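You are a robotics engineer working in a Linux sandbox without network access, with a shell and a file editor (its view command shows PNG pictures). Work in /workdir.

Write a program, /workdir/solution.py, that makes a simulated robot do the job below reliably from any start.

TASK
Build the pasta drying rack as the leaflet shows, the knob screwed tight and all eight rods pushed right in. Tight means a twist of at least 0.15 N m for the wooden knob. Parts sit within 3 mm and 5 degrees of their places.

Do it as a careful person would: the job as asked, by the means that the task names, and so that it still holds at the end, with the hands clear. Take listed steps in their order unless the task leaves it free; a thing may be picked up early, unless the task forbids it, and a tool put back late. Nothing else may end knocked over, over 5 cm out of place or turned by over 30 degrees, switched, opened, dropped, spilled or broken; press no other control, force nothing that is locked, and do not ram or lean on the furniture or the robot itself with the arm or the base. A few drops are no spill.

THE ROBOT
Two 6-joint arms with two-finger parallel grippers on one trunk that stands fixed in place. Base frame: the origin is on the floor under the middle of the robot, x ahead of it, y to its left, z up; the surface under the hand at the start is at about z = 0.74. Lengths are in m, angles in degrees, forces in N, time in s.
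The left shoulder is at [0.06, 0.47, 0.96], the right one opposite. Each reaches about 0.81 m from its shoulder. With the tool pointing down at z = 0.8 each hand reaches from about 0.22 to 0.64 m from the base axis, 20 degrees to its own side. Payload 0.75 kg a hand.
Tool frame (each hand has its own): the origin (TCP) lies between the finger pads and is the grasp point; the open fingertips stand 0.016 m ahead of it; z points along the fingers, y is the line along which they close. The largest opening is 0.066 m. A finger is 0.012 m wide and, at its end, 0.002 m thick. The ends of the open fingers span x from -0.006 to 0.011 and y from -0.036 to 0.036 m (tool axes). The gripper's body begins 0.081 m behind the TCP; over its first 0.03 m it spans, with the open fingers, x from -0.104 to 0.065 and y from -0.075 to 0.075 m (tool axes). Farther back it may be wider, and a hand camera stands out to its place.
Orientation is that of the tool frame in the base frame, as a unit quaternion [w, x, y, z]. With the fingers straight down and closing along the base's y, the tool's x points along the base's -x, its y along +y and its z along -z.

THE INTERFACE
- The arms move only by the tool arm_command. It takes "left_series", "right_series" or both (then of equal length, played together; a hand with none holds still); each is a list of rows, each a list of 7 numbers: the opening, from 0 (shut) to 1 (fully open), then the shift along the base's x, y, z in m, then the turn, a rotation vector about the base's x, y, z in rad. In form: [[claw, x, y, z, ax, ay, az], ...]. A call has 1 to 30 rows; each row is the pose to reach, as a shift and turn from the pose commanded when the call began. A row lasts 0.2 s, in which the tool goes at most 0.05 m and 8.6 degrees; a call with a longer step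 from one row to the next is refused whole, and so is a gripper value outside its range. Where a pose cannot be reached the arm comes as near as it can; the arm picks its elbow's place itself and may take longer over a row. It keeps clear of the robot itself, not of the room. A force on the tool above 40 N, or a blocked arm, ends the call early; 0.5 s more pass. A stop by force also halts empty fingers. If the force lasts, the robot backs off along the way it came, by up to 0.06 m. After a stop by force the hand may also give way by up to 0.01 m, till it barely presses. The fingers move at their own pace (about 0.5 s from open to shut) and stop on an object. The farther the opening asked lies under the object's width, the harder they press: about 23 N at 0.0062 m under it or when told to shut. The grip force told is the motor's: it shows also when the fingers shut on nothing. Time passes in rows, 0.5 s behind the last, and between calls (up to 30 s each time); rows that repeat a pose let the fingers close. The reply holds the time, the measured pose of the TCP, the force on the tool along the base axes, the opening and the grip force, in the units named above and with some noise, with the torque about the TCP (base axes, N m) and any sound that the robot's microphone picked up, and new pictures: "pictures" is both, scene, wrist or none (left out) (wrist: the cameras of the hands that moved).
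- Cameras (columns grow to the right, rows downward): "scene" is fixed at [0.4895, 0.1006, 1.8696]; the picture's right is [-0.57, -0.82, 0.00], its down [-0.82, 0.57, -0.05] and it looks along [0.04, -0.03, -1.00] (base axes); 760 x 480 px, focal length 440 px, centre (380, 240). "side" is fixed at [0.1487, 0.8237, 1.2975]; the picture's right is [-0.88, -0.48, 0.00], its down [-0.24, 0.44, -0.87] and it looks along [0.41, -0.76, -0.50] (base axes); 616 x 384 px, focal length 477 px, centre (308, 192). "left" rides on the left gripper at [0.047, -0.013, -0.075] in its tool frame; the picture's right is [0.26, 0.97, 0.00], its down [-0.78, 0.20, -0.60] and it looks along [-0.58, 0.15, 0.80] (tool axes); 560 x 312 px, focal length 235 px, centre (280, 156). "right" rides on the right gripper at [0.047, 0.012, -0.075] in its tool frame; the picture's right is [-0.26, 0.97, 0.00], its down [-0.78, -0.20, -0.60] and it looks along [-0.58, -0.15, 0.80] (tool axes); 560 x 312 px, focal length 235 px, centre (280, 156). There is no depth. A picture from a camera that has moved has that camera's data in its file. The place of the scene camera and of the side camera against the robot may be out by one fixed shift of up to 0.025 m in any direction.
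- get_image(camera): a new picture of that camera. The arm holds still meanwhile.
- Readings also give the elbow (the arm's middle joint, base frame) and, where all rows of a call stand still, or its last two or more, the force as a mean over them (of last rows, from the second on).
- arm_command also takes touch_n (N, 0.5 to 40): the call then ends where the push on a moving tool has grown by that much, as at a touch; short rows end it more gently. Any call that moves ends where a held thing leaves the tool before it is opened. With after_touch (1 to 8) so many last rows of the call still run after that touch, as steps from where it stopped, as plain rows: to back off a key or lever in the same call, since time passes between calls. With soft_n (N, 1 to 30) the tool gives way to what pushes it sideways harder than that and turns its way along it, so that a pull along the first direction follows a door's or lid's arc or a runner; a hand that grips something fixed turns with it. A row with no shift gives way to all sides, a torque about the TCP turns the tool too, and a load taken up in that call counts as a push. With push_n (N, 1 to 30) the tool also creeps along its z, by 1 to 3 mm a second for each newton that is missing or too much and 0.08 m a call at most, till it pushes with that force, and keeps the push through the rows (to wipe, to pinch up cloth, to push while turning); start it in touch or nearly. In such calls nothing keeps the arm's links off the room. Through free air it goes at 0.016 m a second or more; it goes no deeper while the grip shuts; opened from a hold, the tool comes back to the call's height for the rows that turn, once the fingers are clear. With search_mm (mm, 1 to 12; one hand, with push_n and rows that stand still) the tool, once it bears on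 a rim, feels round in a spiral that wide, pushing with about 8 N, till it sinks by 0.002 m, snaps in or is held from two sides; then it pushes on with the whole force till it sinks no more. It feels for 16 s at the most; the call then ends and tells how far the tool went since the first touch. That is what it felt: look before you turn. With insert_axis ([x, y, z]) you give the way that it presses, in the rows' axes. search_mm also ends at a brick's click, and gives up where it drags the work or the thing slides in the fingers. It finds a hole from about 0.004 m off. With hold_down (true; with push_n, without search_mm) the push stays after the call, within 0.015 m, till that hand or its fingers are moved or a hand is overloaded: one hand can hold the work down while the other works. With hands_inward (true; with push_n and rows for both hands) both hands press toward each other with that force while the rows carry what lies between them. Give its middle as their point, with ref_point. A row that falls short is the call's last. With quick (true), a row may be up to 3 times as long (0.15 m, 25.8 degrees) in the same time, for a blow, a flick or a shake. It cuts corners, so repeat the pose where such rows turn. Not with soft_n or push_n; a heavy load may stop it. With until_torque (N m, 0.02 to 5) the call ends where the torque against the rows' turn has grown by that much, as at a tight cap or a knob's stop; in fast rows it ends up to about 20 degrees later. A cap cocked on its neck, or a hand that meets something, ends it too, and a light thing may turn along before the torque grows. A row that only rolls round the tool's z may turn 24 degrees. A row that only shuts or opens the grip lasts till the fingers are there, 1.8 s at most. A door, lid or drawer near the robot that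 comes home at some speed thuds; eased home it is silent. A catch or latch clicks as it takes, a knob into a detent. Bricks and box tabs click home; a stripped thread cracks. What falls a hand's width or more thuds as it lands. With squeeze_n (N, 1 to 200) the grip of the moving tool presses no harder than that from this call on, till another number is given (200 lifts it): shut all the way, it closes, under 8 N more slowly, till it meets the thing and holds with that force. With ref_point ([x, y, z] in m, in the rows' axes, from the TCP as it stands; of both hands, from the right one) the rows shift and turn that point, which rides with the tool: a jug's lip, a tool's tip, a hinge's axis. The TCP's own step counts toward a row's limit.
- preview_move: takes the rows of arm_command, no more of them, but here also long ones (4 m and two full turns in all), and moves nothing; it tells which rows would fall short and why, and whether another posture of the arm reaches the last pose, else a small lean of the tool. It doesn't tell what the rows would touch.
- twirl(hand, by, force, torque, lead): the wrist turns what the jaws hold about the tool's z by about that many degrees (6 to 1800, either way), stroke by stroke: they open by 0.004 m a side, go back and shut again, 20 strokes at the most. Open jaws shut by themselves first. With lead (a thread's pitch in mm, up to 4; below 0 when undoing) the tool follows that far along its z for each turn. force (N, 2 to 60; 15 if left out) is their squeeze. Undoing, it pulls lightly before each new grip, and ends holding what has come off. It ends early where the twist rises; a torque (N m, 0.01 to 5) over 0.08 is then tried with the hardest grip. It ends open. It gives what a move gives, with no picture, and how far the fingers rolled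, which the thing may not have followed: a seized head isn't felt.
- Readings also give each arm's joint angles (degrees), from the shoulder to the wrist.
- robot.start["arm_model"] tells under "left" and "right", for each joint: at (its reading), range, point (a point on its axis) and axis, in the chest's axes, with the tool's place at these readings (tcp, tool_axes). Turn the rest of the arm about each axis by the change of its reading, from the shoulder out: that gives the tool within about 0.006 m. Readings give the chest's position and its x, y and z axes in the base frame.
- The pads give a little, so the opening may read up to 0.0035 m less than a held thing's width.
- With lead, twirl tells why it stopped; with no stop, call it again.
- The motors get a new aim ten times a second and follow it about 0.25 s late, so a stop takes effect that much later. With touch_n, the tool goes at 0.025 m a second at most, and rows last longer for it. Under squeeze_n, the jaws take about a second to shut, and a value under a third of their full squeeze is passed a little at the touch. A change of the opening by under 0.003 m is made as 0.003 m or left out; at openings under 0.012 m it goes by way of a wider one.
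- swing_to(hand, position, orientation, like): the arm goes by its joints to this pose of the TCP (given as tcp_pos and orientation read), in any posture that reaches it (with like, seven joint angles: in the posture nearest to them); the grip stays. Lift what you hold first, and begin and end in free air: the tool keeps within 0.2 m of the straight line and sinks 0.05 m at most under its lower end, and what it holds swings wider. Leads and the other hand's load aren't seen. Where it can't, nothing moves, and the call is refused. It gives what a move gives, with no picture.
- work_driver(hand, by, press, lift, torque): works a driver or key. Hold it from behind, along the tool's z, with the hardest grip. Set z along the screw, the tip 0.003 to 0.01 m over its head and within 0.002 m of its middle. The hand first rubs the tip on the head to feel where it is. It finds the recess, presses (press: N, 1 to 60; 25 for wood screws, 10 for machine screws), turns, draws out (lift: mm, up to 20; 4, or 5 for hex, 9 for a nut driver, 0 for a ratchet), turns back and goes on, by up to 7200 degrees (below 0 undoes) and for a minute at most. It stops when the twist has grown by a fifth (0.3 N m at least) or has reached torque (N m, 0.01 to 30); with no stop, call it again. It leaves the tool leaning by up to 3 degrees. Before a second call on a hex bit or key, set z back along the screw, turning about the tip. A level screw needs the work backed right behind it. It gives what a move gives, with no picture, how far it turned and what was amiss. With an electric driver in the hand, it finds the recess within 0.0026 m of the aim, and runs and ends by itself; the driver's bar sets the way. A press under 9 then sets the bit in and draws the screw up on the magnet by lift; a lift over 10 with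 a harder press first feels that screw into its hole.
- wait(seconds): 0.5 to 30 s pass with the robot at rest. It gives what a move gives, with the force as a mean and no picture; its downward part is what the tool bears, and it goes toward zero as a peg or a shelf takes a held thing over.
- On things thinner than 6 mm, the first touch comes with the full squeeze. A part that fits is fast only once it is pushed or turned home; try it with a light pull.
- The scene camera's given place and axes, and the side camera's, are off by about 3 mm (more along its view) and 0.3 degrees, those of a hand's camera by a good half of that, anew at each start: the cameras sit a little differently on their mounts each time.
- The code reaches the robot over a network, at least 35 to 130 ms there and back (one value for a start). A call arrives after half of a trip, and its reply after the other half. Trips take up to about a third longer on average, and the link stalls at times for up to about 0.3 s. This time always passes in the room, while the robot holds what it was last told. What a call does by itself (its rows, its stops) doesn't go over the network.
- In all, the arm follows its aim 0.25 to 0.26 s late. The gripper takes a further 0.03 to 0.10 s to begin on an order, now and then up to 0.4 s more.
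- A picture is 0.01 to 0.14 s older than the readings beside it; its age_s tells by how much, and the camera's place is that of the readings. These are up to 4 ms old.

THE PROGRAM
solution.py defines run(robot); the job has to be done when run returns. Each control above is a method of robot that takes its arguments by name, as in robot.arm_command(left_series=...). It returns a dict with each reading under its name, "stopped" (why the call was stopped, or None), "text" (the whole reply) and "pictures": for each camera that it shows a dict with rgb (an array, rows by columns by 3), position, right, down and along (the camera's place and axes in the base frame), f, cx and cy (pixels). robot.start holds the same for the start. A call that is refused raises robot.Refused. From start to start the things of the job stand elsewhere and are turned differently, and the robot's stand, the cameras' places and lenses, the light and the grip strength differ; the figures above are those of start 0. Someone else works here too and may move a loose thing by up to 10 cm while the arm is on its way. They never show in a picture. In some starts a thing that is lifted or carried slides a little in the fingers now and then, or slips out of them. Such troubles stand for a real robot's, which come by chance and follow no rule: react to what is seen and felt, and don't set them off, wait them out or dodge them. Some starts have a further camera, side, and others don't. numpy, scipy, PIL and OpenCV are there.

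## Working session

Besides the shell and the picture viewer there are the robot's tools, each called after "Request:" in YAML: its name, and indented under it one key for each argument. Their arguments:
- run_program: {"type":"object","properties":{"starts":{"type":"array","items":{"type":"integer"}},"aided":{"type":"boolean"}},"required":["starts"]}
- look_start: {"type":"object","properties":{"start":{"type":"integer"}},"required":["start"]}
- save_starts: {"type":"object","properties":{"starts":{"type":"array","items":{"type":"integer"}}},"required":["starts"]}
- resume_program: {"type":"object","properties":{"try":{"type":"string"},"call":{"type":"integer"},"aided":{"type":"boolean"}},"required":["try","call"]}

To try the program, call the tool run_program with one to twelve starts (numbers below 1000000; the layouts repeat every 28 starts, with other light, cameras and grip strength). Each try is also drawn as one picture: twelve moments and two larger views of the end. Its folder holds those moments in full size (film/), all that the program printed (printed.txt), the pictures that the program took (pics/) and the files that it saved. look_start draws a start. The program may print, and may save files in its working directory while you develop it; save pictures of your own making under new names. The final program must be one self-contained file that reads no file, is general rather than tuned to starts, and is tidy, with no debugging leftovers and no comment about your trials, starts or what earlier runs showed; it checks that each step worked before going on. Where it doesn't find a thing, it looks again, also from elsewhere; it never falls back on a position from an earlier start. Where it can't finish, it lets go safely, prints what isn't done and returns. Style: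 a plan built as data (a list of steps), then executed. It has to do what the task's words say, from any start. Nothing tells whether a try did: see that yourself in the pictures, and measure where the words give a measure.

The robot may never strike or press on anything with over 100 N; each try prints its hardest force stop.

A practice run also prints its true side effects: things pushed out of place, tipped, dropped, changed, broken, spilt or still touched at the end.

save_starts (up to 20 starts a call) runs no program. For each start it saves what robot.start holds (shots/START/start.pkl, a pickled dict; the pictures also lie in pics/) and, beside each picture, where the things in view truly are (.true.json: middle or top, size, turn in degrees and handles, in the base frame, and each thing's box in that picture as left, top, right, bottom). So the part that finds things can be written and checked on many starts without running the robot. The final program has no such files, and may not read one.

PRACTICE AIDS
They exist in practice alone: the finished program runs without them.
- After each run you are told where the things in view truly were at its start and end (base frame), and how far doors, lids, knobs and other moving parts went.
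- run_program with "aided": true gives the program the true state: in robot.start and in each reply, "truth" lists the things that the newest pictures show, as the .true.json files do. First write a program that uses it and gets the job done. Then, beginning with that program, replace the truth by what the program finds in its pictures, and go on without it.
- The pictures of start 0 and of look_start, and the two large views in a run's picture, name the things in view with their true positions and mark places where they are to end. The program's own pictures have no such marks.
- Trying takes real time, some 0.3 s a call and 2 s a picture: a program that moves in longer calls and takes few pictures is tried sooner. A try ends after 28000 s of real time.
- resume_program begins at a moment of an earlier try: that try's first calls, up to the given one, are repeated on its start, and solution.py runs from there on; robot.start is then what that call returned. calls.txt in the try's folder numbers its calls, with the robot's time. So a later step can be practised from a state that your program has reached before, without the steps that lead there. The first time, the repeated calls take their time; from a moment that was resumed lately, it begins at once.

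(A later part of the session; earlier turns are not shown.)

```bash
cd /workdir; cat dev/src/65_join.py
```

```text
# ---------------------------------------------------------------- taking things and putting them together

ALIGNED = 0.0008
SEATED = 0.0015
PECKS = np.array([(0, 0), (1.2, 0), (-1.2, 0), (0, 0.8), (0, -0.8)]) / 1000
SHORTFALLS = {"rod": 0.002, "knob": 0.004}


class Hands:
    """Picking, putting down and joining, each under the cameras' eyes."""

    def __init__(self, world):
        self.world, self.planner = world, Planner(world)

    def holds(self, arm, thing):
        return abs(arm.opening - WIDTHS[thing.kind] + 0.001) < 0.004

    def take(self, arm, thing, grasp):
        """Closes the fingers on the thing."""
        world = self.world
        arm.set_opening(open_for(thing))
        if not world.space(arm, [thing]).rate(pick_tools(thing, grasp), 0):
            world.park(world.other(arm))
        beside = [rod for rod in world.all("rod") if thing.kind == "rod" and rod is not thing and not rod.missing
                  and rod.carrier is thing.carrier and norm(rod.pose.p - thing.pose.p) < 0.15]
        for back in (STAND_OFF, 0.028, 0):
            rated = world.space(arm, [thing]).rate(pick_tools(thing, grasp), -0.003)
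            if not rated:
                raise Trouble(f"the fingers have no room at the {thing.name}")
            if back == STAND_OFF:
                world.travel(arm, rated[1][0])
            else:
                arm.settle(before(thing, thing.pose @ grasp, back), 0.003 if back else 0.0013, tries=2 if back else 3)
            views = [world.look(arm.name)]
            if world.see(views, [thing], beside, (1.5, 4) if back else (0.7,)):
                if back and thing.kind == "rod" and thing.carrier is None:
                    world.find_ends(views, thing)
            elif back == STAND_OFF:
                thing.missing = thing.carrier is None
                raise Trouble(f"the {thing.name} is not where it was")
        if abs(arm.pose.local((thing.pose @ grasp).p)[1]) > 0.0018:
            arm.settle(thing.pose @ grasp, 0.0013, tries=2)
        arm.set_opening(0)
        note("closed", thing.name, round(arm.opening * 1e3, 1), arm.read("gripper_force"), arm.pose.local((thing.pose @ grasp).p) * 1e3, truth_of(world, thing.name))
        if not self.holds(arm, thing):
            arm.set_opening(open_for(thing))
            raise Trouble(f"the fingers did not close on the {thing.name}")
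        thing.hand_over(arm)
        thing.place = squared(thing.kind, thing.place)

    def pick(self, arm, thing, grasp):
        self.take(arm, thing, grasp)
        arm.glide(arm.target.shifted(0.05 * UP), 0.006)
        self.world.see([self.world.look(arm.name)], [thing])

    def let_go(self, arm, thing, carrier=None, seat=None):
        arm.set_opening(open_for(thing))
        thing.hand_over(carrier, seat)
        arm.glide(backed(arm.target, 0.042), 0.008)

    def put_down(self, arm, thing, near, shunned=(), suits=lambda place: True):
        """Sets the held thing on a free place of the table."""
        world, grasp = self.world, thing.place.inv()
        space = world.space(arm, [thing], open_for(thing), other_at=[])
        for place in self.planner.free_places(thing, near, shunned)[:150]:
            seats = [Pose(place.p, rz(angle * DEG) @ place.R) @ flip for flip in symmetries(thing.kind)
                     for angle in ([0] if thing.kind in ("post", "rod") else range(0, 360, 45))]
            drop = 0.009 if thing.kind == "rod" and place.p[2] < TABLE + 0.013 else 0.0
            joint = Joint(Thing("foot", Pose(drop * UP)), seats, place.p, -UP, 0.01)
            seated = self.planner.seat(space, joint, grasp, 6, 0.0005)
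            if seated and suits(seated[1]):
                world.travel(arm, seated[2][0])
                arm.glide(joint.tool(seated[1], grasp, 0.002), 0.005)
                arm.press(arm.target, -3 * UP)
                self.let_go(arm, thing)
                thing.place, thing.tumbled = seated[1], thing.kind in ("post", "rod")
                return
        raise Trouble(f"there is no place to put the {thing.name} down")

    def drag(self, thing, points, arm, first):
        """Slides a thing through the points, with the shut fingertips in its hole."""
        world, (_, down, pull) = self.world, HOOKING[thing.kind]
        world.park(world.other(arm))
        arm.set_opening(FULL_OPENING)
        world.travel(arm, first)
        if not world.see([world.look(arm.name)], [thing], wides=(2, 5)) or level_distance(thing.pose.p, points[0]) > 0.015:
            thing.missing = True
            raise Trouble(f"the {thing.name} is not where it was")
        arm.set_opening(0)
        tool = hook_tool(arm, thing, thing.pose.p) or hook_tool(arm, thing, points[0])
        arm.settle(tool.shifted(0.018 * UP), 0.001, -UP)
        arm.press(tool)
        try:
            arm.press(tool, -down * UP)
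            for last, point in zip(points, points[1:]):
                arm.press(hook_tool(arm, thing, point), pull * unit(point - last) - down * UP, 0.005)
                note("dragged", point, (arm.pose.p - arm.target.p) * 1e3, truth_of(world, thing.name))
        finally:
            thing.place = Pose(arm.pose((0, 0, 0.019)) * (1, 1, 0) + thing.pose.p[2] * UP, thing.pose.R)
            arm.press(arm.pose)
            arm.glide(before(thing, arm.pose, 0.07))
            arm.set_opening(FULL_OPENING)
        thing.missing = not world.see([world.look(arm.name)], [thing], wides=(5, 15))
        if thing.missing:
            raise Trouble(f"the {thing.name} did not come along")

    def draw_near(self, thing):
        """Slides a hub that is too far off to be gripped to where it can be."""
        world, planner, pose = self.world, self.planner, thing.pose
        others = stacked([box for other in world.things.values() if other is not thing for box in placed(other.pose, other.shape.bulk)])
        room = min(0.018, gaps_between(stacked(placed(pose, thing.shape.bulk)), others).min() - 0.003)
        for length, angle, arm in itertools.product((0.06, 0.09, 0.13), (0, 20, -20, 40, -40, 60, -60), world.arms.values()):
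            way = rz(angle * DEG) @ unit((arm.chain.shoulder - pose.p) * (1, 1, 0))
            points = np.linspace(pose.p, pose.p + length * way, 4)
            swept = stacked([box for point in points[1:] for box in placed(Pose(point, pose.R), thing.shape.bulk)])
            how = gaps_between(swept, others).min() > room and planner.drag(thing, points)
            if how and planner.grasp_at(thing, Pose(points[-1], pose.R), None, [arm], 3.0):
                return self.drag(thing, points, *how)
        raise Trouble(f"the {thing.name} is out of reach")

    def shift(self, thing, near, shunned=(), suits=lambda place: True):
        """Moves a loose thing to another place on the table."""
        choice = self.planner.grasp(thing, None, self.world.arms.values())
        if choice:
            self.pick(choice[1], thing, choice[2])
            self.put_down(choice[1], thing, near, shunned, suits)
        elif thing.kind in HOOKING:
            self.draw_near(thing)
        else:
            raise Trouble(f"the {thing.name} is out of reach")

    def watch(self, arm, thing, joint, wides=(1.0, 4.0)):
        """Updates the thing and its joint from both hands' cameras; gives the views if both were seen."""
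        world = self.world
        for _ in range(2):
            views = [world.look(each.name) for each in (arm, world.other(arm))]
            if world.see(views, [thing, joint.witnesses[0]], joint.witnesses[1:], wides):
                return views
        return []

    def post_watcher(self, arm, joint, shown, other_at):
        """Sends the other hand to where it sees the joint and each (shape, pose, spot) while the arm takes these postures."""
        world, watcher, witness = self.world, self.world.other(arm), joint.witnesses[0]
        watcher.set_opening(FULL_OPENING)
        q = self.planner.vantage(watcher, joint, [*shown, (witness.shape, witness.pose, joint.opening)], other_at + [arm.aim])
        if q is None:
            world.park(watcher)
        else:
            world.travel(watcher, q)

    def present(self, arm, thing, joint):
        """Brings the held thing near its joint, and the other hand to watch; gives its seat."""
        world, grasp = self.world, thing.place.inv()
        seated = self.planner.seat(world.space(arm, [thing], open_for(thing), other_at=[]), joint, grasp, least=-0.003)
        if not seated:
            self.put_down(arm, thing, thing.pose.p)
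            raise Trouble(f"the {thing.name} has to be held in another way")
        _, seat, chain = seated
        near = joint.tool(seat, grasp, joint.depth + 0.004)
        spots = [joint.opening] + [joint.opening - ROD_LENGTH * joint.inward] * joint.level
        self.post_watcher(arm, joint, [(thing.shape, near @ thing.place, spot) for spot in spots], [arm.solve(near), *chain])
        world.travel(arm, chain[0])
        return seat

    def align(self, arm, thing, joint, seat, offset):
        """Brings the held thing's tip to just before the mouth; gives the joint as it will lie under the push."""
        for look in range(4):
            views = self.watch(arm, thing, joint, (1, 4, 9))
            if not views:
                raise Trouble(f"the {thing.name} and its place are not both to be seen")
            if joint.level and look == 0:
                self.world.find_ends(views, thing)
            course = joint.course(offset)
            short, aside, slant = course.misfit(thing, seat)
            note("misfit", round((short - course.depth) * 1e3, 1), round(aside * 1e3, 1), round(slant / DEG, 1), round(joint.misfit(thing, seat)[0] * 1e3), truth_of(self.world, thing.name), truth_of(self.world, "post"))
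            if short < course.depth + 0.008 and aside < ALIGNED * (1 + look / 4) and slant < 1.2 * DEG:
                break
            gap = 0.004 if aside < 0.009 and slant < 6 * DEG else 0.02
            arm.settle(course.tool(seat, thing.place.inv(), course.depth + gap), ALIGNED, course.inward, thing.place(joint.tip(seat)), 3)
        return course

    def lower(self, arm, thing, joint, seat):
        """Lowers the thing a little way in, feeling round if it bears on the rim; tells whether it went in."""
        reach = min(joint.depth, 0.008)
        aim = joint.tool(seat, thing.place.inv(), joint.depth - reach)
        arm.press(aim, pace=0.002)
        for step in range(1, 7):
            short, aside, slant = joint.misfit(thing, seat)
            note("enter", step, True, round((short - joint.depth) * 1e3, 1), round(aside * 1e3, 1), round(slant / DEG, 1), truth_of(self.world, thing.name))
            if short < joint.depth - reach / 2 and aside < 0.004:
                return True
            if aside > 0.003:
                break
            side = 0.001 * (step > 1) * rz(step * 2.4)[:, 0]
            arm.press(aim.swung(joint.opening, (2, -2, 0)[step % 3] * DEG * UP).shifted(side), -3 * UP, 0.002)
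        return False

    def press_down(self, arm, thing, joint, seat):
        """Pushes the entered thing down to the end of its way."""
        home = joint.tool(seat, thing.place.inv())
        arm.press(home)
        for force, twist in ((5, 0), (9, 1.5), (13, -1.5)):
            arm.press(home.swung(joint.opening, twist * DEG * UP), -force * UP)
            note("pushed", force, np.array(joint.misfit(thing, seat)) * (1e3, 1e3, 1 / DEG), truth_of(self.world, thing.name))
            if joint.misfit(thing, seat)[0] < SEATED or thing.kind == "knob":
                break
        arm.press(arm.pose)

    def feed(self, arm, rod, joint, seat, course):
        """Pushes the rod's tip past the mouth, never so far that the foot tips much; tells whether it went in."""
        rod.entered, short, aside = True, joint.depth - 0.005, np.zeros(3)
        for step in range(3):
            arm.press(course.tool(seat, rod.place.inv(), short).shifted(aside), pace=0.002)
            if not self.watch(arm, rod, joint, (2.0, 4.0)):
                break
            miss = rod.pose(joint.tip(seat)) - joint.opening
            note("enter", step, True, round(-miss @ joint.inward * 1e3, 1), round(norm(np.cross(miss, joint.inward)) * 1e3, 1), round(miss[2] * 1e3, 1), round(joint.beyond(course) * 1e3, 1), truth_of(self.world, rod.name), truth_of(self.world, "post"))
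            if norm(np.cross(miss, joint.inward)) > 0.006:
                break
            if miss @ joint.inward > 0.003:
                return True
            aside = aside - miss + joint.inward * (miss @ joint.inward)
            short -= np.clip(0.004 - joint.beyond(course), 0, 0.004)
        return False

    def push_in(self, arm, rod, joint, seat, course, upright):
        """Pushes the rod to the bottom of its hole and lets the post come back upright; tells whether it was in the hole."""
        rod.entered, beyond, across = True, 0.002, np.cross(UP, course.inward)
        for pitch in (0, 1.5, -1.5, 0):
            arm.press(course.tool(seat, rod.place.inv(), -beyond).swung(course.carrier.pose(joint.mouth), pitch * DEG * across), pace=0.002)
            self.watch(arm, rod, joint, (2.0, 4.0))
            note("pushed", np.array(joint.misfit(rod, seat)) * (1e3, 1e3, 1 / DEG), round(joint.beyond(course) * 1e3, 1), truth_of(self.world, rod.name), truth_of(self.world, "post"))
            if joint.misfit(rod, seat)[0] < 0.0008 and joint.beyond(course) > -0.001:
                break
            beyond += np.clip(0.002 - joint.beyond(course), 0, 0.004)
        if joint.misfit(rod, seat)[0] > 0.008:
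            return False
        hub = upright.towards(course.carrier.pose, 0.45)
        arm.press((hub @ seat @ rod.place.inv()).swung(hub(joint.mouth), -DEG * across), pace=0.0015)
        return True

    def push_home(self, arm, thing, joint, seat, course, upright):
        if joint.level:
            return self.push_in(arm, thing, joint, seat, course, upright)
        self.press_down(arm, thing, joint, seat)
        return True

    def release(self, arm, thing, joint, seat):
        self.let_go(arm, thing, joint.carrier, seat)
        thing.place = seat

    def insert(self, arm, thing, joint):
        seat = self.present(arm, thing, joint)
        for peck in PECKS:
            course, upright = self.align(arm, thing, joint, seat, peck * (1 + self.planner.whim) + (0.0005, 0)), joint.carrier.pose
            inside = False
            with contextlib.suppress(Trouble):
                inside = self.feed(arm, thing, joint, seat, course) if joint.level else self.lower(arm, thing, joint, seat)
                inside = inside and self.push_home(arm, thing, joint, seat, course, upright)
            if inside or not self.holds(arm, thing):
                return self.release(arm, thing, joint, seat)
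            arm.press(arm.target.shifted((course.misfit(thing, seat)[0] - course.depth - 0.022) * course.inward))
            thing.entered = False
        raise Trouble(f"the {thing.name} does not go in")

    def measure(self, thing, joint, arm, allowed):
        """Tells whether a joined thing is there and whether it is home; looks again from elsewhere when in doubt."""
        world, views, clear = self.world, [], False
        for watcher in [None] + sorted(world.arms.values(), key=lambda each: norm(each.chain.shoulder - thing.pose.p)):
            if watcher:
                arm = world.other(watcher)
                world.park(arm)
                spot = thing.pose.p - joint.inward * ROD_LENGTH / 2 if joint.level else joint.opening
                self.post_watcher(arm, joint, [(thing.shape, thing.pose, spot)], [arm.aim])
            new = [world.look(each.name) for each in ([watcher] if watcher else [arm, world.other(arm)])]
            if world.see(new + views, [thing, joint.witnesses[0]], joint.witnesses[1:], (2.0, 6.0)):
                views = new + views
                clear = not joint.level or world.gauge(new, thing) or world.gauge(views, thing)
                note("shortfall", thing.name, np.array(joint.misfit(thing, thing.seat)) * (1e3, 1e3, 1 / DEG), clear, truth_of(self.world, thing.name), truth_of(self.world, joint.carrier.name))
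                if clear and (watcher or joint.misfit(thing, thing.seat)[0] < allowed):
                    break
        return bool(views), clear, joint.misfit(thing, thing.seat)[0] < allowed

    def reseat(self, thing, joint):
        """Takes hold of a joined thing again and pushes it home."""
        seat, arms, joint = thing.seat, self.world.arms.values(), copy.copy(joint)
        joint.seats = [seat]
        choice = self.planner.grasp(thing, joint, arms, 8.0) or self.planner.grasp(thing, None, arms)
        if not choice:
            raise Trouble(f"the {thing.name} cannot be reached to push it home")
        _, arm, grasp = choice
        chain = self.world.space(arm, [thing], open_for(thing), other_at=[]).rate(pick_tools(thing, grasp))[1]
        self.post_watcher(arm, joint, [(thing.shape, thing.pose, joint.opening)], chain[::-1])
        self.take(arm, thing, grasp)
        try:
            self.push_home(arm, thing, joint, seat, joint.course(), joint.carrier.pose)
        finally:
            self.release(arm, thing, joint, seat)
        return arm

    def confirm(self, thing, joint, arm):
        """Makes sure that the joined thing is there and home; tells whether it had to be pushed again."""
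        for pushes in range(3):
            there, clear, home = self.measure(thing, joint, arm, SHORTFALLS.get(thing.kind, SEATED) + 0.0004 * pushes)
            if not there:
                thing.hand_over(None)
                thing.missing = True
                raise Trouble(f"the {thing.name} is not in its place")
            if home and (clear or pushes):
                return pushes > 0
            arm = self.reseat(thing, joint)
        raise Trouble(f"the {thing.name} does not go right home")

    def fetch(self, things, joint, arms):
        """Picks up one of the things in a grasp that suits the joint, after moving it to a better place if need be."""
        planner, long = self.planner, things[0].kind in ("post", "rod")
        for limit in np.array([9.0, 16.0, 30.0, 30.0][long:]) + 2 * planner.whim:
            for thing in things:
                choice = planner.grasp(thing, joint, arms, 5.0) or planner.grasp(thing, joint, self.world.arms.values(), limit)
                if choice:
                    note("fetch", thing.name, round(float(choice[0]), 1), choice[1].name, choice[2].p * 1e3, round(180 - (thing.pose @ choice[2]).lean / DEG))
                    self.pick(choice[1], thing, choice[2])
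                    return thing
            thing = things[planner.random.integers(min(len(things), 2))]
            if limit >= 30 or not long:
                note("shift", thing.name)
                self.shift(thing, joint.carrier.pose.p * (1, 0.5, 0) + (0.12, 0, TABLE),
                           suits=lambda place: planner.grasp_at(thing, place, joint, arms, 16.0))
        raise Trouble(f"the {thing.name} cannot be held in a way that suits its place")

    def join(self, things, joint, arms):
        """Puts one of the things into the joint, or goes on with one that is held or there; tells whether it was touched."""
        thing = next((thing for thing in things if thing.carrier is not None), None) or self.fetch(things, joint, arms)
        arm = thing.arm
        if arm:
            checkpoint(self.world, thing.name + " picked")
            self.insert(arm, thing, joint)
        return self.confirm(thing, joint, arm or self.world.nearest_arm(thing.pose.p)) or bool(arm)
```

```bash
cd /workdir; cat dev/src/70_rack.py dev/src/90_run.py dev/full.py dev/mk.py dev/devlog.py
```

```text
# ---------------------------------------------------------------- the steps of the job

KNOB_REACH = 0.492
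KNOB_LOOSE, KNOB_TIGHT = 0.246, 0.239
LEVELS = {"pale hub": POST_SHOULDER, "spacer": POST_SHOULDER + HUB_HEIGHT, "dark hub": POST_SHOULDER + HUB_HEIGHT + SPACER_HEIGHT}
TWIST_SOUGHT, TWIST_ENOUGH = 0.28, 0.21
HUBS = ("pale hub", "dark hub")
SMALL_PARTS = ("pale hub", "dark hub", "spacer", "knob")


def symmetries(kind):
    """The poses, in its own axes, in which a part takes up the same room."""
    turns = [Pose(R=rz(angle * DEG)) for angle in range(0, 360, 30 if kind in ("rod", "knob") else 90)]
    if kind in ("post", "knob"):
        return turns
    flip = Pose((0, 0, 2 * GRIP_POINTS[kind][0] * (kind != "rod")), rx(np.pi))
    return turns + [each @ flip for each in turns]


class Rack:
    """What it takes to build the rack."""

    def __init__(self, world):
        self.world, self.hands, self.lookout = world, Hands(world), Lookout(world)

    def survey(self):
        self.lookout.survey()

    def drags(self):
        """Ways (cost, points, small parts in the way, boxes swept) for the foot to come within the knob's reach."""
        world, foot = self.world, self.world.things["foot"]
        others = [thing for thing in world.things.values() if thing is not foot]
        boxes = [(thing, at, half) for thing in others for at, half in placed(thing.pose, thing.shape.bulk)]
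        owners, boxes = np.array([box[0].name for box in boxes]), stacked([box[1:] for box in boxes])
        small, overhang = np.isin(owners, SMALL_PARTS), FOOT_HALF * np.abs(foot.pose.R[0, :2]).sum()
        for arm, radius, angle in itertools.product(world.arms.values(), (0.475, 0.45), range(36, 70, 3)):
            goal = arm.chain.shoulder * (1, 1, 0) + radius * rz(-np.sign(arm.chain.shoulder[1]) * angle * DEG)[:, 0] + TABLE * UP
            if goal[0] - overhang < 0.215:
                continue
            cost = ((level_distance(goal, world.other(arm).chain.shoulder) - 0.58) / 0.05) ** 2
            cost += sum((max(0, 0.3 - level_distance(goal, thing.pose.p)) / 0.06) ** 2 for thing in others if thing.kind in ("rest", "holder"))
            crowding = {thing.name for thing in others if thing.name in SMALL_PARTS and level_distance(goal, thing.pose.p) < 0.15}
            aside = np.cross(UP, unit(goal - foot.pose.p))
            for bend, share in [(0, 0.5), *itertools.product((-0.1, -0.05, 0.05, 0.1), (0.15, 0.5, 0.85))]:
                corners = [foot.pose.p, foot.pose.p + share * (goal - foot.pose.p) + bend * aside, goal]
                points = np.vstack([np.linspace(a, b, 9)[1:] for a, b in zip(corners, corners[1:])])
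                swept = [box for point in points for box in placed(Pose(point, foot.pose.R), foot.shape.bulk)]
                gaps = gaps_between(boxes, stacked(swept))
                now = gaps_between(boxes, stacked(placed(foot.pose, foot.shape.bulk)))
                close = gaps < np.minimum(0.022, now - 0.003)
                if not (close & ~small).any():
                    blockers = [thing for thing in others if thing.name in crowding | set(owners[close])]
                    yield cost + 5 * len(blockers) + 15 * abs(bend) + 3 * norm(goal - foot.pose.p), [corners[0], *points[3::4]], blockers, swept

    def bring_foot(self):
        """Slides the foot to where a hand can turn the knob from straight above."""
        world, foot, planner = self.world, self.world.things["foot"], self.hands.planner
        for _ in range(8):
            self.lookout.review()
            if level_distance(foot.pose.p, world.nearest_arm(foot.pose.p).chain.shoulder) < KNOB_REACH:
                return
            for _, points, blockers, swept in sorted(self.drags(), key=lambda drag: drag[0] + planner.chance()):
                how = planner.drag(foot, points, blockers)
                if how:
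                    break
            else:
                raise Trouble("the foot has no way to come within reach")
            note("drag", how[0].name, np.array(points)[:, :2].round(3).tolist(), [b.name for b in blockers])
            if blockers:
                self.hands.shift(blockers[0], blockers[0].pose.p, [(at, half + 0.02) for at, half in swept])
            else:
                self.hands.drag(foot, points, *how)
            for arm in world.arms.values():
                world.park(arm)
        raise Trouble("the foot does not come within reach")

    def joint(self, name):
        """Where the named part goes."""
        things = self.world.things
        post, stack = things["post"], [things[part] for part in reversed(LEVELS) if things[part].seat is not None]
        if name == "post":
            seats = [Pose((0, 0, FOOT_HEIGHT)) @ each for each in symmetries(name)]
            return Joint(things["foot"], seats, (0, 0, FOOT_HEIGHT), -UP, TENON_LENGTH)
        if name == "knob":
            seats = [Pose((0, 0, KNOB_LOOSE)) @ each for each in symmetries(name)]
            return Joint(post, seats, (0, 0, STUD_TOP), -UP, STUD_TOP - KNOB_LOOSE, 10 * DEG, stack)
        seats = [Pose((0, 0, LEVELS[name]), rz(45 * DEG * (name == "dark hub"))) @ each for each in symmetries(name)]
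        return Joint(post, seats, (0, 0, NECK_TOP), -UP, NECK_TOP - LEVELS[name], 40 * DEG,
                     [post] + [thing for thing in stack if thing.name != name])

    def fit_part(self, name):
        if self.world.things[name].carrier is None:
            self.lookout.review()
        self.hands.join([self.world.things[name]], self.joint(name), self.world.arms.values())

    def twist(self, arm):
        return abs(arm.read("moment")[2])

    def stroke(self, arm, end, snug):
        """Turns the held knob towards the wrist's end angle; gives the twists felt in small steps once it is snug."""
        twists, way = [], np.sign(end - arm.aim[5])
        while (end - arm.aim[5]) * way > 5 * DEG:
            if snug:
                arm.roll(arm.aim[5] + way * 4 * DEG, 4 * DEG)
                twists.append(self.twist(arm))
                if max(twists) > TWIST_SOUGHT or len(twists) > 7 and min(twists[-6:]) > 0.14:
                    break
                snug = len(twists) < 6 or max(twists[-6:]) > 0.14
            else:
                stopped = arm.roll(arm.aim[5] + way * min(50 * DEG, (end - arm.aim[5]) * way), 8 * DEG, until_torque=0.1)
                snug = stopped or self.twist(arm) > 0.15
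                note("turn", round(arm.aim[5] / DEG), stopped, self.twist(arm))
        return twists

    def tighten_knob(self):
        world, knob, joint = self.world, self.world.things["knob"], self.joint("knob")
        if knob.carrier is not joint.carrier:
            self.fit_part("knob")
        arm = world.nearest_arm(knob.pose.p)
        begin, end = arm.zero[5] + np.array([-150, 150]) * DEG * arm.chain.sense

        def grip(height=0.0):
            """The wrist wound back, with the fingers round the knob's rim."""
            point = joint.carrier.pose((0, 0, knob.place.p[2] + 0.029 + height))
            q = arm.solve(Pose(point, tool_axes(heading(point - arm.chain.shoulder), 0)))
            return np.r_[q[:5], begin]

        arm.set_opening(0.048)
        self.hands.post_watcher(arm, joint, [(knob.shape, knob.pose, joint.opening)], [grip(), grip(0.03), np.r_[grip()[:5], 0], np.r_[grip()[:5], np.pi / 2]])
        world.travel(arm, grip(0.03))
        twists = []
        for stroke in range(16):
            if not self.hands.watch(arm, knob, joint, (1, 3)) and stroke == 0:
                raise Trouble("the knob is not to be seen on the post")
            arm.settle(arm.tool(grip()), 0.0012, tries=3)
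            arm.set_opening(0)
            try:
                if not self.hands.holds(arm, knob):
                    raise Trouble("the fingers did not close on the knob")
                arm.press(arm.target, -2.5 * UP * (knob.place.p[2] > KNOB_LOOSE - 0.002))
                twists = self.stroke(arm, end, bool(twists) and twists[-1] > 0.14)
            finally:
                arm.set_opening(0.048)
            note("stroke", stroke, round(knob.place.p[2] * 1e3, 1), twists, truth_of(world, "knob"), truth_of(world, "foot"))
            knob.seat = Pose((0, 0, max(KNOB_TIGHT, knob.seat.p[2] - 0.0008)), knob.seat.R)
            arm.glide(arm.target.shifted(0.02 * UP))
            if max(twists, default=0) > TWIST_SOUGHT or len(twists) > 7 and np.median(twists[-4:]) > TWIST_ENOUGH:
                self.hands.watch(arm, knob, joint, (1, 3))
                note("tight", knob.place.p * 1e3)
                if knob.place.p[2] > KNOB_TIGHT + 0.0028:
                    raise Trouble("the knob has seized before it is down")
                return
            arm.roll(begin, 20 * DEG)
        raise Trouble("the knob does not come tight")

    def rod_joint(self, hub, hole):
        mouth = rod_hole(hole)
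        seats = [mouth @ Pose((0, 0, ROD_LENGTH / 2 - ROD_DEPTH)) @ each for each in symmetries("rod")]
        witnesses = [hub] + [self.world.things[name] for name in LEVELS if name != hub.name]
        return Joint(hub, seats, mouth.p, -mouth.R[:, 2], ROD_DEPTH, None, witnesses)

    def rod_in(self, hub, hole):
        return next((rod for rod in self.world.all("rod") if rod.carrier is hub
                     and unit(rod.seat.p[:2]) @ rod_hole(hole).R[:2, 2] > 0.9), None)

    def fit_rod(self, name, number):
        """Fills one hole of the hub; the two holes to the left are the left hand's, the others the right's."""
        world, hub = self.world, self.world.things[name]
        if hub.order is None:
            hub.order = sorted(range(4), key=lambda hole: -(hub.pose @ rod_hole(hole)).p[1])
        rank = (0, 3, 1, 2)[number]
        hole, arm = hub.order[rank], world.arms[HANDS[rank // 2]]
        spare = [rod for rod in world.all("rod") if rod.seat is None and not rod.missing]
        spare.sort(key=lambda rod: (world.nearest_arm(rod.pose.p) is not arm, norm(rod.pose.p - hub.pose.p)))
        rod = self.rod_in(hub, hole)
        return self.hands.join([rod] if rod else spare, self.rod_joint(hub, hole), [arm])

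    def inspect(self):
        """Measures every rod again, until none has had to be touched."""
        for _ in range(3):
            if not any([self.fit_rod(hub, number) for number in (0, 2, 1, 3) for hub in HUBS]):
                break

    def recover(self):
        """After a mishap: frees the hands from whatever they are at, and finds what was dropped or moved."""
        world = self.world
        for arm in world.arms.values():
            arm.rest()
            for thing in world.held(arm):
                if not self.hands.holds(arm, thing):
                    thing.hand_over(None)
                    thing.missing = True
            if not world.held(arm):
                arm.set_opening(max(arm.opening, 0.03))
            space = world.space(arm)
            for step in (-0.05 * arm.target.R[:, 2], 0.05 * UP) if space.gap(arm.aim) < 0.01 else ():
                q = arm.posture(arm.target.shifted(step))
                if q is not None and space.gap(q) > space.gap(arm.aim) and np.abs(q - arm.aim).max() < 0.6:
                    arm.glide(arm.tool(q), 0.006)
                    break
        for arm in world.arms.values():
            world.park(arm)
        self.lookout.review()

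    def withdraw(self):
        """Puts down whatever is still held, and takes the hands clear."""
        for arm in self.world.arms.values():
                for thing in self.world.held(arm):
                    self.hands.put_down(arm, thing, thing.pose.p)
            with contextlib.suppress(Trouble):
                self.world.park(arm)


# ---------------------------------------------------------------- the plan

PLAN = [
    ("find the parts", Rack.survey),
    ("bring the foot within reach", Rack.bring_foot),
    ("stand the post in the foot", Rack.fit_part, "post"),
    ("slide the pale hub onto the post", Rack.fit_part, "pale hub"),
    ("slide the spacer onto the post", Rack.fit_part, "spacer"),
    ("slide the dark hub onto the post", Rack.fit_part, "dark hub"),
    ("set the knob on the post", Rack.fit_part, "knob"),
    ("screw the knob tight", Rack.tighten_knob),
    *[(f"push rod {number + 1} into the {hub}", Rack.fit_rod, hub, number)
      for hub in HUBS for number in range(4)],
    ("check the rods", Rack.inspect),
]
ATTEMPTS = 10


def carry_out(rack, action, *arguments):
    """Does one step, with new attempts after mishaps; gives the last trouble if none of them worked."""
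    trouble = None
    for attempt in range(ATTEMPTS):
        rack.hands.planner.whim = attempt % 4
        try:
            if trouble and action is not Rack.survey:
                rack.recover()
            action(rack, *arguments)
            return None
        except Exception as error:
            note("TROUBLE", error, "" if isinstance(error, Trouble) else traceback.format_exc())
            trouble = error
    return trouble


def build(rack, plan):
    for index, (title, *step) in enumerate(plan):
        note("STEP", title, rack.world.link.reading["time_s"], round(time.process_time()))
        trouble = carry_out(rack, *step)
        if trouble:
            print(f"Stopped: {trouble}. Not done: " + "; ".join(title for title, *_ in plan[index:]) + ".")
            break
        checkpoint(rack.world, title)
    else:
        print("The rack is built.")
    rack.withdraw()


def run(robot):
    build(Rack(World(Link(robot))), PLAN)
def experiment(W):
    done = [title for title, *_ in PLAN].index(RESUME['tag']) + 1 if RESUME and RESUME['tag'] in [t for t, *_ in PLAN] else FROM
    build(Rack(W), PLAN[done:UPTO])
FROM, UPTO = 0, None
ATTEMPTS = 6
# mk.py exp [run call] -> solution.py
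import sys,glob,pickle
s=''.join(open(f).read() for f in sorted(glob.glob('/workdir/dev/src/*.py')) if '90_' not in f)+open('/workdir/dev/devlog.py').read()
if len(sys.argv)>2:
    S=pickle.load(open(sorted(glob.glob(f'/workdir/runs/{sys.argv[2]}*'))[0]+'/states.pkl','rb')); c=int(sys.argv[3])
    s+='RESUME = '+repr({**S[c],'call':c})+'\n'
s+=open(f'/workdir/dev/{sys.argv[1]}.py').read(); compile(s,'solution.py','exec'); open('/workdir/solution.py','w').write(s)


# ---- development logging (not part of the final program)
import pickle, time, traceback, os, base64, zlib
np.set_printoptions(precision=2, suppress=True, linewidth=200)
LOG = []
_TXT = []
_FITS = []
def note(*a):
    _TXT.append(f"[{len(LOG)-1}] " + " ".join(str(x) for x in a))
def draw(fit, i=0, sc=2, crop=None):
    view, camera, bodies = fit.sightings[i]
    px, n, *_ = fit.samples(view, camera, bodies, 3)
    im = cv2.resize(view.image.clip(0, 255).astype(np.uint8)[..., ::-1], None, fx=sc, fy=sc, interpolation=cv2.INTER_CUBIC)
    if len(px):
        d, c = view.find_edges(px, n, 2)
        for p, dd, cc in zip(px, d, c):
            cv2.circle(im, tuple(np.round((p + .5) * sc - .5).astype(int)), 0 if sc < 2 else 1, (0, 255, 0) if cc > .4 and abs(dd) < .8 else (255, 0, 255), -1)
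        if crop:
            m = np.clip((px.mean(0) * sc - np.array(crop) / 2), 0, np.array(im.shape[1::-1]) - crop).astype(int); im = im[m[1]:m[1] + crop[1], m[0]:m[0] + crop[0]]
    elif crop: im = im[:crop[1], :crop[0]]
    return im
def keep_fit(fit, tag):
    for i in range(len(fit.sightings)):
        im = draw(fit, i, 2); cv2.putText(im, f'{len(LOG)-1} {tag}', (5, 30), 0, 1, (0, 255, 255), 2)
        _FITS.append((len(LOG) - 1, tag, cv2.imencode('.jpg', im, [cv2.IMWRITE_JPEG_QUALITY, 50])[1].tobytes()))
class Recorder:
    def __init__(s, robot):
        s._r = robot; s.start = robot.start; s.Refused = robot.Refused
        LOG.append(('start', {}, s._slim(robot.start)))
    def _slim(s, r):
        r = dict(r)
        r['pictures'] = {k: {**{a: b for a, b in v.items() if a != 'rgb'}, 'png': cv2.imencode('.webp', v['rgb'], [cv2.IMWRITE_WEBP_QUALITY, 93])[1].tobytes()} for k, v in r.get('pictures', {}).items()}
        return r
    def __getattr__(s, name):
        def f(**k):
            r = getattr(s._r, name)(**k); LOG.append((name, k, s._slim(r)))
            if r.get('stopped'): note('STOP', name, r['stopped'])
            return r
        return f
def _flat(o):
    if isinstance(o, Pose): return ('P', o.p.tolist(), o.R.tolist())
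    if isinstance(o, np.ndarray): return ('A', o.tolist())
    if isinstance(o, Arm): return ('arm', o.name)
    if isinstance(o, Thing): return ('thing', o.name)
    if isinstance(o, dict): return ('D', [(_flat(k), _flat(v)) for k, v in o.items()])
    if isinstance(o, (list, tuple)): return ('L', [_flat(v) for v in o])
    return ('V', o.item() if isinstance(o, np.generic) else o)
def _unflat(t, W):
    k = t[0]
    return Pose(t[1], t[2]) if k == 'P' else np.array(t[1]) if k == 'A' else W.arms[t[1]] if k == 'arm' else W.things[t[1]] if k == 'thing' else \
        {_unflat(a, W): _unflat(b, W) for a, b in t[1]} if k == 'D' else [_unflat(v, W) for v in t[1]] if k == 'L' else t[1]
STATES = {}
def checkpoint(W, tag):
    skip = ('link', 'chain', 'shape', 'arms', 'things')
    f = lambda o: {k: _flat(v) for k, v in vars(o).items() if k not in skip}
    STATES[len(LOG) - 1 + CALL0[0]] = dict(tag=tag, world=f(W), arms={h: f(a) for h, a in W.arms.items()}, things={n: f(t) for n, t in W.things.items()},
                                model={k: W.link.reading[k] for k in ('arm_model', 'chest position')})
    note('CHECKPOINT', tag, len(LOG) - 1 + CALL0[0]); open('notes.txt', 'w').write("\n".join(_TXT) + "\n")
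CALL0 = [0]
def restore(link, S):
    CALL0[0] = S['call']; link.reading.update(S['model'])
    W = World.__new__(World); W.link = link; W.arms = {h: Arm(link, h) for h in HANDS}; W.things = {n: Thing(n, Pose()) for n in S['things']}
    for o, d in [(W, S['world'])] + [(W.arms[h], S['arms'][h]) for h in HANDS] + [(W.things[n], d) for n, d in S['things'].items()]:
        for k, v in d.items():
            if k != 'arm': setattr(o, k, _unflat(v, W))
    return W
def truth_things(T):
    out = {}; rods = []
    for t in T:
        n = t['name']; p = np.array(t['centre']); R = rz(t['yaw'] * DEG)
        if n in ('rod rest', 'post holder'): continue
        if n == 'rod': rods.append(Pose(p, R @ rx(np.pi / 2))); continue
        n = {'marble foot': 'foot', 'square post': 'post', 'green spacer': 'spacer', 'wooden knob': 'knob'}.get(n, n)
        p[2] = .77 if n == 'post' else .74; out[n] = Pose(p, R)
    if 'post' in out: out['holder'] = out['post'].shifted(-.03 * UP)
    rods.sort(key=lambda P: -P.p[1])
    for i, P in enumerate(rods): out[f'rod {i+1}'] = P
    for i in range(len(rods) // 4):
        g = rods[4 * i:4 * i + 4]; out[f'rest {i+1}'] = Pose(np.mean([P.p for P in g], 0) * (1, 1, 0) + .74 * UP, rz(heading(g[0].R[:, 2])))
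    return out
def truth_of(W, name):
    n = {'foot': 'marble foot', 'post': 'square post', 'spacer': 'green spacer', 'knob': 'wooden knob'}.get(name, name.rstrip('0123456789 '))
    c = [t for t in W.link.reading.get('truth', []) if t['name'] == n]
    t = min(c, key=lambda t: norm(t['centre'] - W.things[name].pose.p)) if c else None
    return t and (t['centre'], t['yaw'], t['tilt'])
SERVO = []
def servo_log(arm, path, way, turned, free):
    SERVO.append((len(LOG) - 1, arm.name, free, np.array(path[-3:]), len(path), way, turned, arm.q, arm.force.copy(), arm.trim[1].copy(), arm.trim[-1].copy(), arm.zero.copy()))
def save_log():
    pickle.dump(SERVO, open('servo.pkl', 'wb'))
    pickle.dump(LOG, open('log.pkl', 'wb')); open('notes.txt', 'w').write("\n".join(_TXT) + "\n")
    pickle.dump(STATES, open('states.pkl', 'wb')); pickle.dump(_FITS, open('fits.pkl', 'wb'))
def run(robot):
    t0 = time.time(); link = Link(Recorder(robot))
    try:
        experiment(restore(link, RESUME) if RESUME else World(link))
    except Exception:
        note(traceback.format_exc()); print(traceback.format_exc()[-600:])
    finally:
        note('real', round(time.time() - t0), 'cpu', round(time.process_time()), 'sim', link.reading['time_s']); save_log()
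RESUME = None
```

```bash
cd /workdir; cat dev/notes.py; cat dev/load.py; for s in 165 166 158; do echo == $s; grep -nE 'TROUBLE|STOP|STEP' runs/032_start$s/notes.txt | cut -c1-160 | tail -32; done
```

```text
# nt.py run a b [regex to drop]
import sys,re,glob
f=sorted(glob.glob(f'/workdir/runs/{sys.argv[1]}*'))[0]+'/notes.txt'; a,b=int(sys.argv[2]),int(sys.argv[3]); drop=sys.argv[4] if len(sys.argv)>4 else 'CHECKPOINT'
for l in open(f):
    m=re.match(r'\[(\d+)\]',l)
    if m and a<=int(m[1])<=b and not re.search(drop,l):
        l=re.sub(r'np\.(float64|str_)\(([^)]*)\)',r'\2',l.rstrip()); l=re.sub(r'(\d\.\d{3})\d+',r'\1',l); l=re.sub(r"[',]","",l); l=re.sub(r' +',' ',l); l=re.sub(r'(?<![\d.])(-?)0\.',r'\1.',l)
        if 'locate' in l: l=re.sub(r'(?<=\)) (spacer|post|pale hub|dark hub|foot): \(([.\d]+) (\d+) \[[^\]]*\]\)',r' \1:\2',l)
        print(l[:200])
import glob,sys
for _f in sorted(glob.glob('/workdir/dev/src/[0-8]*.py'))+['/workdir/dev/devlog.py']: exec(compile(open(_f).read(),_f,'exec'))
import json
def note(*a): print(*a)
def dec(p):
    if 'rgb' not in p: p['rgb']=cv2.imdecode(np.frombuffer(p['png'],np.uint8),1)
    return p
def sheet(ims,cols,out='/workdir/pics/m1.png'):
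    h=max(i.shape[0] for i in ims);w=max(i.shape[1] for i in ims);S=np.zeros((h*((len(ims)+cols-1)//cols),w*cols,3),np.uint8)
    for k,i in enumerate(ims): S[k//cols*h:k//cols*h+i.shape[0],k%cols*w:k%cols*w+i.shape[1]]=i
    cv2.imwrite(out,S)
class Lk:
    def __init__(s,st): s.reading=dict(st)
def rundir(r): return sorted(glob.glob(f'/workdir/runs/{r}*'))[0]
def getlog(r): return pickle.load(open(rundir(r)+'/log.pkl','rb'))
def world_at(r,c):
    S=pickle.load(open(rundir(r)+'/states.pkl','rb')); L=getlog(r); lk=Lk(L[0][2]); return restore(lk,{**S[c],'call':c}),L
def view_at(W,L,i,cam=None):
    for n,k,r in L[:i+1]: W.link.reading.update(r)
    cam=cam or L[i][1].get('camera') or list(L[i][2]['pictures'])[0]
    return W.view(Shot(W,cam,dec(L[i][2]['pictures'][cam])))
def true_world(k):
    st=pickle.load(open(f'/workdir/shots/{k}/start.pkl','rb')); W=World(Lk(st)); TT={}
    for f in glob.glob(f'/workdir/shots/{k}/pics/*.true.json'):
        for t in json.load(open(f))['things']: TT[t['name'],tuple(t['centre'])]=t
    T=truth_things([t for t in TT.values() if t['name']!='leaflet'])
    W.things={n:Thing(n,P) for n,P in T.items() if n in SHAPES or n[:3] in('rod','res')}
    return W
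== 165
1:[0] STEP find the parts 0.0 0
27:[39] STEP bring the foot within reach 137.7 37
49:[59] STEP stand the post in the foot 190.7 44
77:[96] STEP slide the pale hub onto the post 264.1 52
110:[136] STEP slide the spacer onto the post 344.3 63
146:[185] STEP slide the dark hub onto the post 444.6 78
172:[221] STEP set the knob on the post 510.6 88
195:[251] STEP screw the knob tight 559.6 97
264:[363] STOP arm_command stopped in row 5 (right hand): the torque grew by the amount asked; the commanded pose is now the measured one
270:[372] STEP push rod 1 into the pale hub 771.2 112
301:[409] STEP push rod 2 into the pale hub 827.3 122
358:[482] STEP push rod 3 into the pale hub 959.6 153
391:[525] STEP push rod 4 into the pale hub 1031.9 164
433:[567] STEP push rod 1 into the dark hub 1103.7 185
466:[597] STEP push rod 2 into the dark hub 1154.4 197
505:[640] STEP push rod 3 into the dark hub 1228.3 214
507:[640] TROUBLE the rod 2 is out of reach 
510:[648] TROUBLE the rod 2 is out of reach 
513:[653] TROUBLE the rod 1 is out of reach 
516:[658] TROUBLE the rod 1 is out of reach 
519:[663] TROUBLE the rod 1 is out of reach 
522:[668] TROUBLE the rod 2 is out of reach 
== 166
1:[0] STEP find the parts 0.0 1
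27:[39] STEP bring the foot within reach 138.8 37
49:[61] STEP stand the post in the foot 200.2 44
73:[84] TROUBLE the post and its place are not both to be seen 
94:[119] STEP slide the pale hub onto the post 322.2 57
128:[167] STEP slide the spacer onto the post 419.2 65
159:[210] STEP slide the dark hub onto the post 499.8 74
189:[263] STEP set the knob on the post 606.2 83
211:[291] STEP screw the knob tight 657.5 91
279:[408] STOP arm_command stopped in row 5 (right hand): the torque grew by the amount asked; the commanded pose is now the measured one
285:[414] STEP push rod 1 into the pale hub 886.7 105
321:[462] STEP push rod 2 into the pale hub 982.1 120
349:[507] STEP push rod 3 into the pale hub 1059.0 128
390:[575] STEP push rod 4 into the pale hub 1166.8 143
431:[621] STEP push rod 1 into the dark hub 1247.6 161
463:[669] STEP push rod 2 into the dark hub 1333.8 171
501:[714] STEP push rod 3 into the dark hub 1440.1 187
530:[757] STEP push rod 4 into the dark hub 1517.8 198
565:[806] STEP check the rods 1605.9 211
595:[834] TROUBLE the rod 3 cannot be reached to push it home 
624:[869] TROUBLE the rod 3 cannot be reached to push it home 
754:[1016] TROUBLE the rod 3 cannot be reached to push it home 
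806:[1085] TROUBLE the rod 3 cannot be reached to push it home 
834:[1120] TROUBLE the rod 3 cannot be reached to push it home 
957:[1258] TROUBLE the rod 3 cannot be reached to push it home 
== 158
1:[0] STEP find the parts 0.0 1
27:[42] STEP bring the foot within reach 150.4 39
43:[65] TROUBLE the foot did not come along 
72:[100] STEP stand the post in the foot 296.3 55
99:[140] STEP slide the pale hub onto the post 385.2 62
144:[213] STEP slide the spacer onto the post 528.1 74
204:[284] STEP slide the dark hub onto the post 656.6 94
234:[327] STEP set the knob on the post 742.5 107
270:[379] STEP screw the knob tight 839.3 123
339:[492] STOP arm_command stopped in row 5 (left hand): the torque grew by the amount asked; the commanded pose is now the measured one
346:[499] STEP push rod 1 into the pale hub 1065.2 139
386:[536] STEP push rod 2 into the pale hub 1147.2 155
444:[599] STEP push rod 3 into the pale hub 1266.7 184
476:[633] STEP push rod 4 into the pale hub 1331.4 196
614:[781] TROUBLE the rod 6 does not go in 
698:[896] STEP push rod 1 into the dark hub 1826.3 332
736:[942] STEP push rod 2 into the dark hub 1908.3 345
755:[961] TROUBLE the rod 7 and its place are not both to be seen 
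765:[979] TROUBLE the rod 7 and its place are not both to be seen 
812:[1048] STEP push rod 3 into the dark hub 2142.9 389
853:[1090] STEP push rod 4 into the dark hub 2227.6 407
903:[1143] STEP check the rods 2332.4 428
1253:[1521] TROUBLE the fingers have no room at the rod 4 
1619:[1952] TROUBLE the rod 4 does not go right home 
```

```bash
cd /workdir; python3 dev/notes.py 032_start166 806 900 'CHECKPOINT|settle' | cut -c1-190; ls runs/032_start165 runs/032_start165/film
```

```text
[806] locate [right left] 2.0 {rod 5: (.79 130 [-.4 .1 1.0 .2 1.7 -.0]) dark hub:.68 pale hub:.74 spacer:.87 post:.72 foot:.77}
[806] locate [right left] 6.0 {rod 5: (.8 130 [-.4 .1 1.1 .2 1.8 -.0]) dark hub:.67 pale hub:.74 spacer:.86 post:.74 foot:.76}
[806] gauge rod 5 .79 .39 99.0
[806] shortfall rod 5 [1.08 .41 1.73] True ([.412 -.108 .987] 62.0 92) ([.324 -.064 .99] -117.0 0)
[806] STEP check the rods 1605.9 211
[808] locate [left right] 2.0 {rod 4: (.98 11 [.3 .1 .3 -.3 -.1 .0]) pale hub:.73 spacer:.77 dark hub:.73 post:.88 foot:.96}
[808] gauge rod 4 .98 3.88 97.0
[808] gauge rod 4 .98 3.88 97.0
[808] shortfall rod 4 [-.94 .03 2.53] False ([.294 .03 .938] 18.0 87) ([.324 -.065 .942] 109.0 0)
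[811] vantage left 3.2 ([.0 .3] False 41 232 .0)
[813] locate [left left right] 2.0 {rod 4: (.7 90 [.0 -.0 .6 .9 .2 .0]) pale hub:.66 spacer:.9 dark hub:.74 post:.89 foot:.86}
[813] locate [left left right] 6.0 {rod 4: (.72 94 [.0 -.1 2.7 .8 .5 .0]) pale hub:.65 spacer:.9 dark hub:.74 post:.89 foot:.85}
[813] gauge rod 4 .71 .33 99.6
[813] shortfall rod 4 [1.71 .12 2.74] True ([.294 .03 .938] 18.0 87) ([.324 -.065 .942] 109.0 0)
[815] locate [left right] 2.0 {rod 2: (.85 55 [.1 -.0 -.2 .5 .5 .0]) dark hub:.8 pale hub:.63 spacer:.78 post:.9 foot:.8}
[815] gauge rod 2 .85 6.0 97.9
[815] gauge rod 2 .85 6.0 97.9
[815] shortfall rod 2 [-. .18 2.16] False ([.369 .024 .987] 153.0 92) ([.324 -.064 .99] -117.0 0)
[817] vantage left 2.6 ([.0 .3] False 27 201 .0)
[819] locate [left left right] 2.0 {rod 2: (.74 137 [-.2 .0 1.7 -.3 .1 .0]) dark hub:.73 pale hub:.62 spacer:.78 post:.89 foot:.79}
[819] gauge rod 2 .65 1.12 98.6
[819] gauge rod 2 .74 .32 99.6
[819] shortfall rod 2 [1.67 .29 2.19] True ([.369 .024 .987] 153.0 92) ([.324 -.064 .99] -117.0 0)
[821] locate [right left] 2.0 {rod 3: (.64 29 [.1 -.0 -.6 -.2 .5 -.0]) pale hub:0 spacer:.8 dark hub:.67 post:0 foot:0}
[821] locate [right left] 6.0 {rod 3: (.67 29 [.1 -.0 .2 -.1 .7 -.0]) pale hub:0 spacer:.72 dark hub:.66 post:0 foot:0}
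[825] vantage right 4.5 ([.0 .2] False 7 293 .0)
[828] locate [right] 2.0 {rod 3: (.92 79 [.1 .0 1.5 -.1 .9 -.0]) pale hub:.85 spacer:.83 dark hub:.85 post:.93 foot:0}
[828] gauge rod 3 .92 1.6 100.7
[828] gauge rod 3 .92 1.6 100.7
[828] shortfall rod 3 [2.81 .1 2.7 ] False ([.418 -.034 .938] 108.0 93) ([.324 -.065 .942] 109.0 0)
[832] vantage left 4.2 ([.0 .2] False 29 323 .0)
[834] locate [left right] 2.0 {rod 3: (.82 139 [-.2 -.0 .1 -.0 .1 .0]) pale hub:.77 spacer:.79 dark hub:.7 post:.91 foot:0}
[834] gauge rod 3 .72 .43 100.8
[834] shortfall rod 3 [2.89 .01 2.76] True ([.418 -.034 .938] 108.0 93) ([.324 -.065 .942] 109.0 0)
[834] TROUBLE the rod 3 cannot be reached to push it home
[840] review foot 1.43
[842] locate [left right] 2.0 {rod 4: (0 0 [.0 .0 .0 .0 .0 .0]) pale hub:0 spacer:0 dark hub:0 post:0 foot:0}
[842] locate [left right] 6.0 {rod 4: (0 0 [.0 .0 .0 .0 .0 .0]) pale hub:0 spacer:0 dark hub:0 post:0 foot:0}
[844] vantage left 3.7 ([.0 .3] False 40 174 .0)
[847] locate [left] 2.0 {rod 4: (.88 106 [-.1 .2 -.2 .1 .2 .0]) pale hub:.74 spacer:.84 dark hub:.66 post:.93 foot:.81}
[847] gauge rod 4 .88 .49 99.4
[847] shortfall rod 4 [1.48 .07 3. ] True ([.294 .03 .938] 18.0 87) ([.324 -.065 .942] 109.0 0)
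[849] locate [left right] 2.0 {rod 2: (.88 27 [.2 -.0 -1.7 -.3 -.0 -.0]) dark hub:.72 pale hub:.73 spacer:.83 post:.94 foot:.82}
[849] gauge rod 2 .87 6.0 97.9
[849] gauge rod 2 .88 6.0 97.9
[849] shortfall rod 2 [. .12 2.11] False ([.369 .024 .987] 153.0 92) ([.324 -.064 .99] -117.0 0)
[851] vantage left 2.6 ([.0 .3] False 27 201 .0)
[854] locate [left left right] 2.0 {rod 2: (.75 112 [-.2 .0 1.2 .5 .2 .0]) dark hub:.69 pale hub:.73 spacer:.83 post:.94 foot:.83}
[854] gauge rod 2 .7 1.1 98.6
[854] gauge rod 2 .74 .32 99.1
[854] shortfall rod 2 [1.2 .27 2.41] True ([.369 .024 .987] 153.0 92) ([.324 -.064 .99] -117.0 0)
[856] locate [right left] 2.0 {rod 3: (.57 23 [.1 .0 -.9 -.7 -.5 .0]) pale hub:0 spacer:.89 dark hub:.67 post:0 foot:0}
[856] locate [right left] 6.0 {rod 3: (.61 22 [.1 -.0 -2.4 -.0 -.4 .0]) pale hub:0 spacer:.62 dark hub:.71 post:0 foot:0}
[860] vantage right 5.4 ([.0 .2] False 7 293 .0)
[863] locate [right] 2.0 {rod 3: (.92 78 [.1 -.0 -.8 .1 -.0 .0]) pale hub:.84 spacer:.82 dark hub:.84 post:.91 foot:0}
[863] gauge rod 3 .92 1.56 100.3
[863] gauge rod 3 .92 1.56 100.3
[863] shortfall rod 3 [2.41 .08 2.68] False ([.418 -.034 .938] 108.0 93) ([.324 -.065 .942] 109.0 0)
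[867] vantage left 4.5 ([.0 .1] False 28 343 .0)
[869] locate [left right] 2.0 {rod 3: (.82 131 [-.1 -.0 .1 .2 .2 -.0]) pale hub:.78 spacer:.73 dark hub:.67 post:.87 foot:.86}
[869] gauge rod 3 .72 1.06 99.9
[869] gauge rod 3 .83 .39 100.5
[869] shortfall rod 3 [2.61 .02 2.89] True ([.418 -.034 .938] 108.0 93) ([.324 -.065 .942] 109.0 0)
[869] TROUBLE the rod 3 cannot be reached to push it home
[875] review foot 1.42
[877] locate [left right] 2.0 {rod 4: (0 0 [-.0 .0 .0 .0 -.0 .0]) pale hub:0 spacer:0 dark hub:0 post:0 foot:0}
[877] locate [left right] 6.0 {rod 4: (0 0 [-.0 .0 .0 .0 -.0 .0]) pale hub:0 spacer:0 dark hub:0 post:0 foot:0}
[879] vantage left 4.2 ([.0 .3] False 40 175 .0)
[882] locate [left] 2.0 {rod 4: (.9 108 [.0 -.0 .0 -.1 .0 -.0]) pale hub:.76 spacer:.86 dark hub:.69 post:.93 foot:.76}
[882] gauge rod 4 .91 .47 99.4
[882] shortfall rod 4 [1.5 .07 2.99] True ([.294 .03 .938] 18.0 87) ([.324 -.065 .942] 109.0 0)
[884] locate [left right] 2.0 {rod 2: (.9 27 [.2 -.0 -1.2 -.6 -.3 -.0]) dark hub:.72 pale hub:.77 spacer:.79 post:.94 foot:.79}
[884] gauge rod 2 .9 6.0 97.9
[884] gauge rod 2 .9 6.0 97.9
[884] shortfall rod 2 [. .14 2.05] False ([.369 .024 .987] 153.0 92) ([.324 -.064 .99] -117.0 0)
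[886] vantage left 3.4 ([.0 .4] False 27 200 .0)
[889] locate [left left right] 2.0 {rod 2: (.72 107 [-.2 .0 1.5 -.1 -.1 .0]) dark hub:.78 pale hub:.72 spacer:.8 post:.93 foot:.77}
[889] gauge rod 2 .68 1.17 99.8
[889] gauge rod 2 .71 .42 99.5
[889] shortfall rod 2 [1.53 .28 1.98] True ([.369 .024 .987] 153.0 92) ([.324 -.064 .99] -117.0 0)
[891] locate [right left] 2.0 {rod 3: (.74 48 [.1 -.0 -2.8 .2 -.5 -.0]) pale hub:.3 spacer:.99 dark hub:.81 post:0 foot:0}
[891] locate [right left] 6.0 {rod 3: (.77 48 [.1 .0 -3.0 .2 -.6 -.0]) pale hub:.31 spacer:.98 dark hub:.81 post:0 foot:0}
[895] vantage right 5.4 ([.0 .5] False 10 249 .0)
[898] locate [right] 2.0 {rod 3: (.86 88 [.1 .0 -.3 .2 -.4 -.0]) pale hub:.91 spacer:.82 dark hub:.81 post:0 foot:.96}
[898] gauge rod 3 .84 1.75 100.5
[898] gauge rod 3 .84 1.79 100.5
[898] shortfall rod 3 [2.59 .08 2.46] False ([.418 -.034 .938] 108.0 93) ([.324 -.065 .942] 109.0 0)
runs/032_start165:
calls.txt
film
film.png
fits.pkl
log.pkl
notes.txt
pics
printed.txt
servo.pkl
solution.py
states.pkl

runs/032_start165/film:
00_0s.png
01_62s.png
02_109s.png
03_189s.png
04_265s.png
05_410s.png
06_545s.png
07_747s.png
08_923s.png
09_1136s.png
10_1256s.png
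11_1271s.png
```

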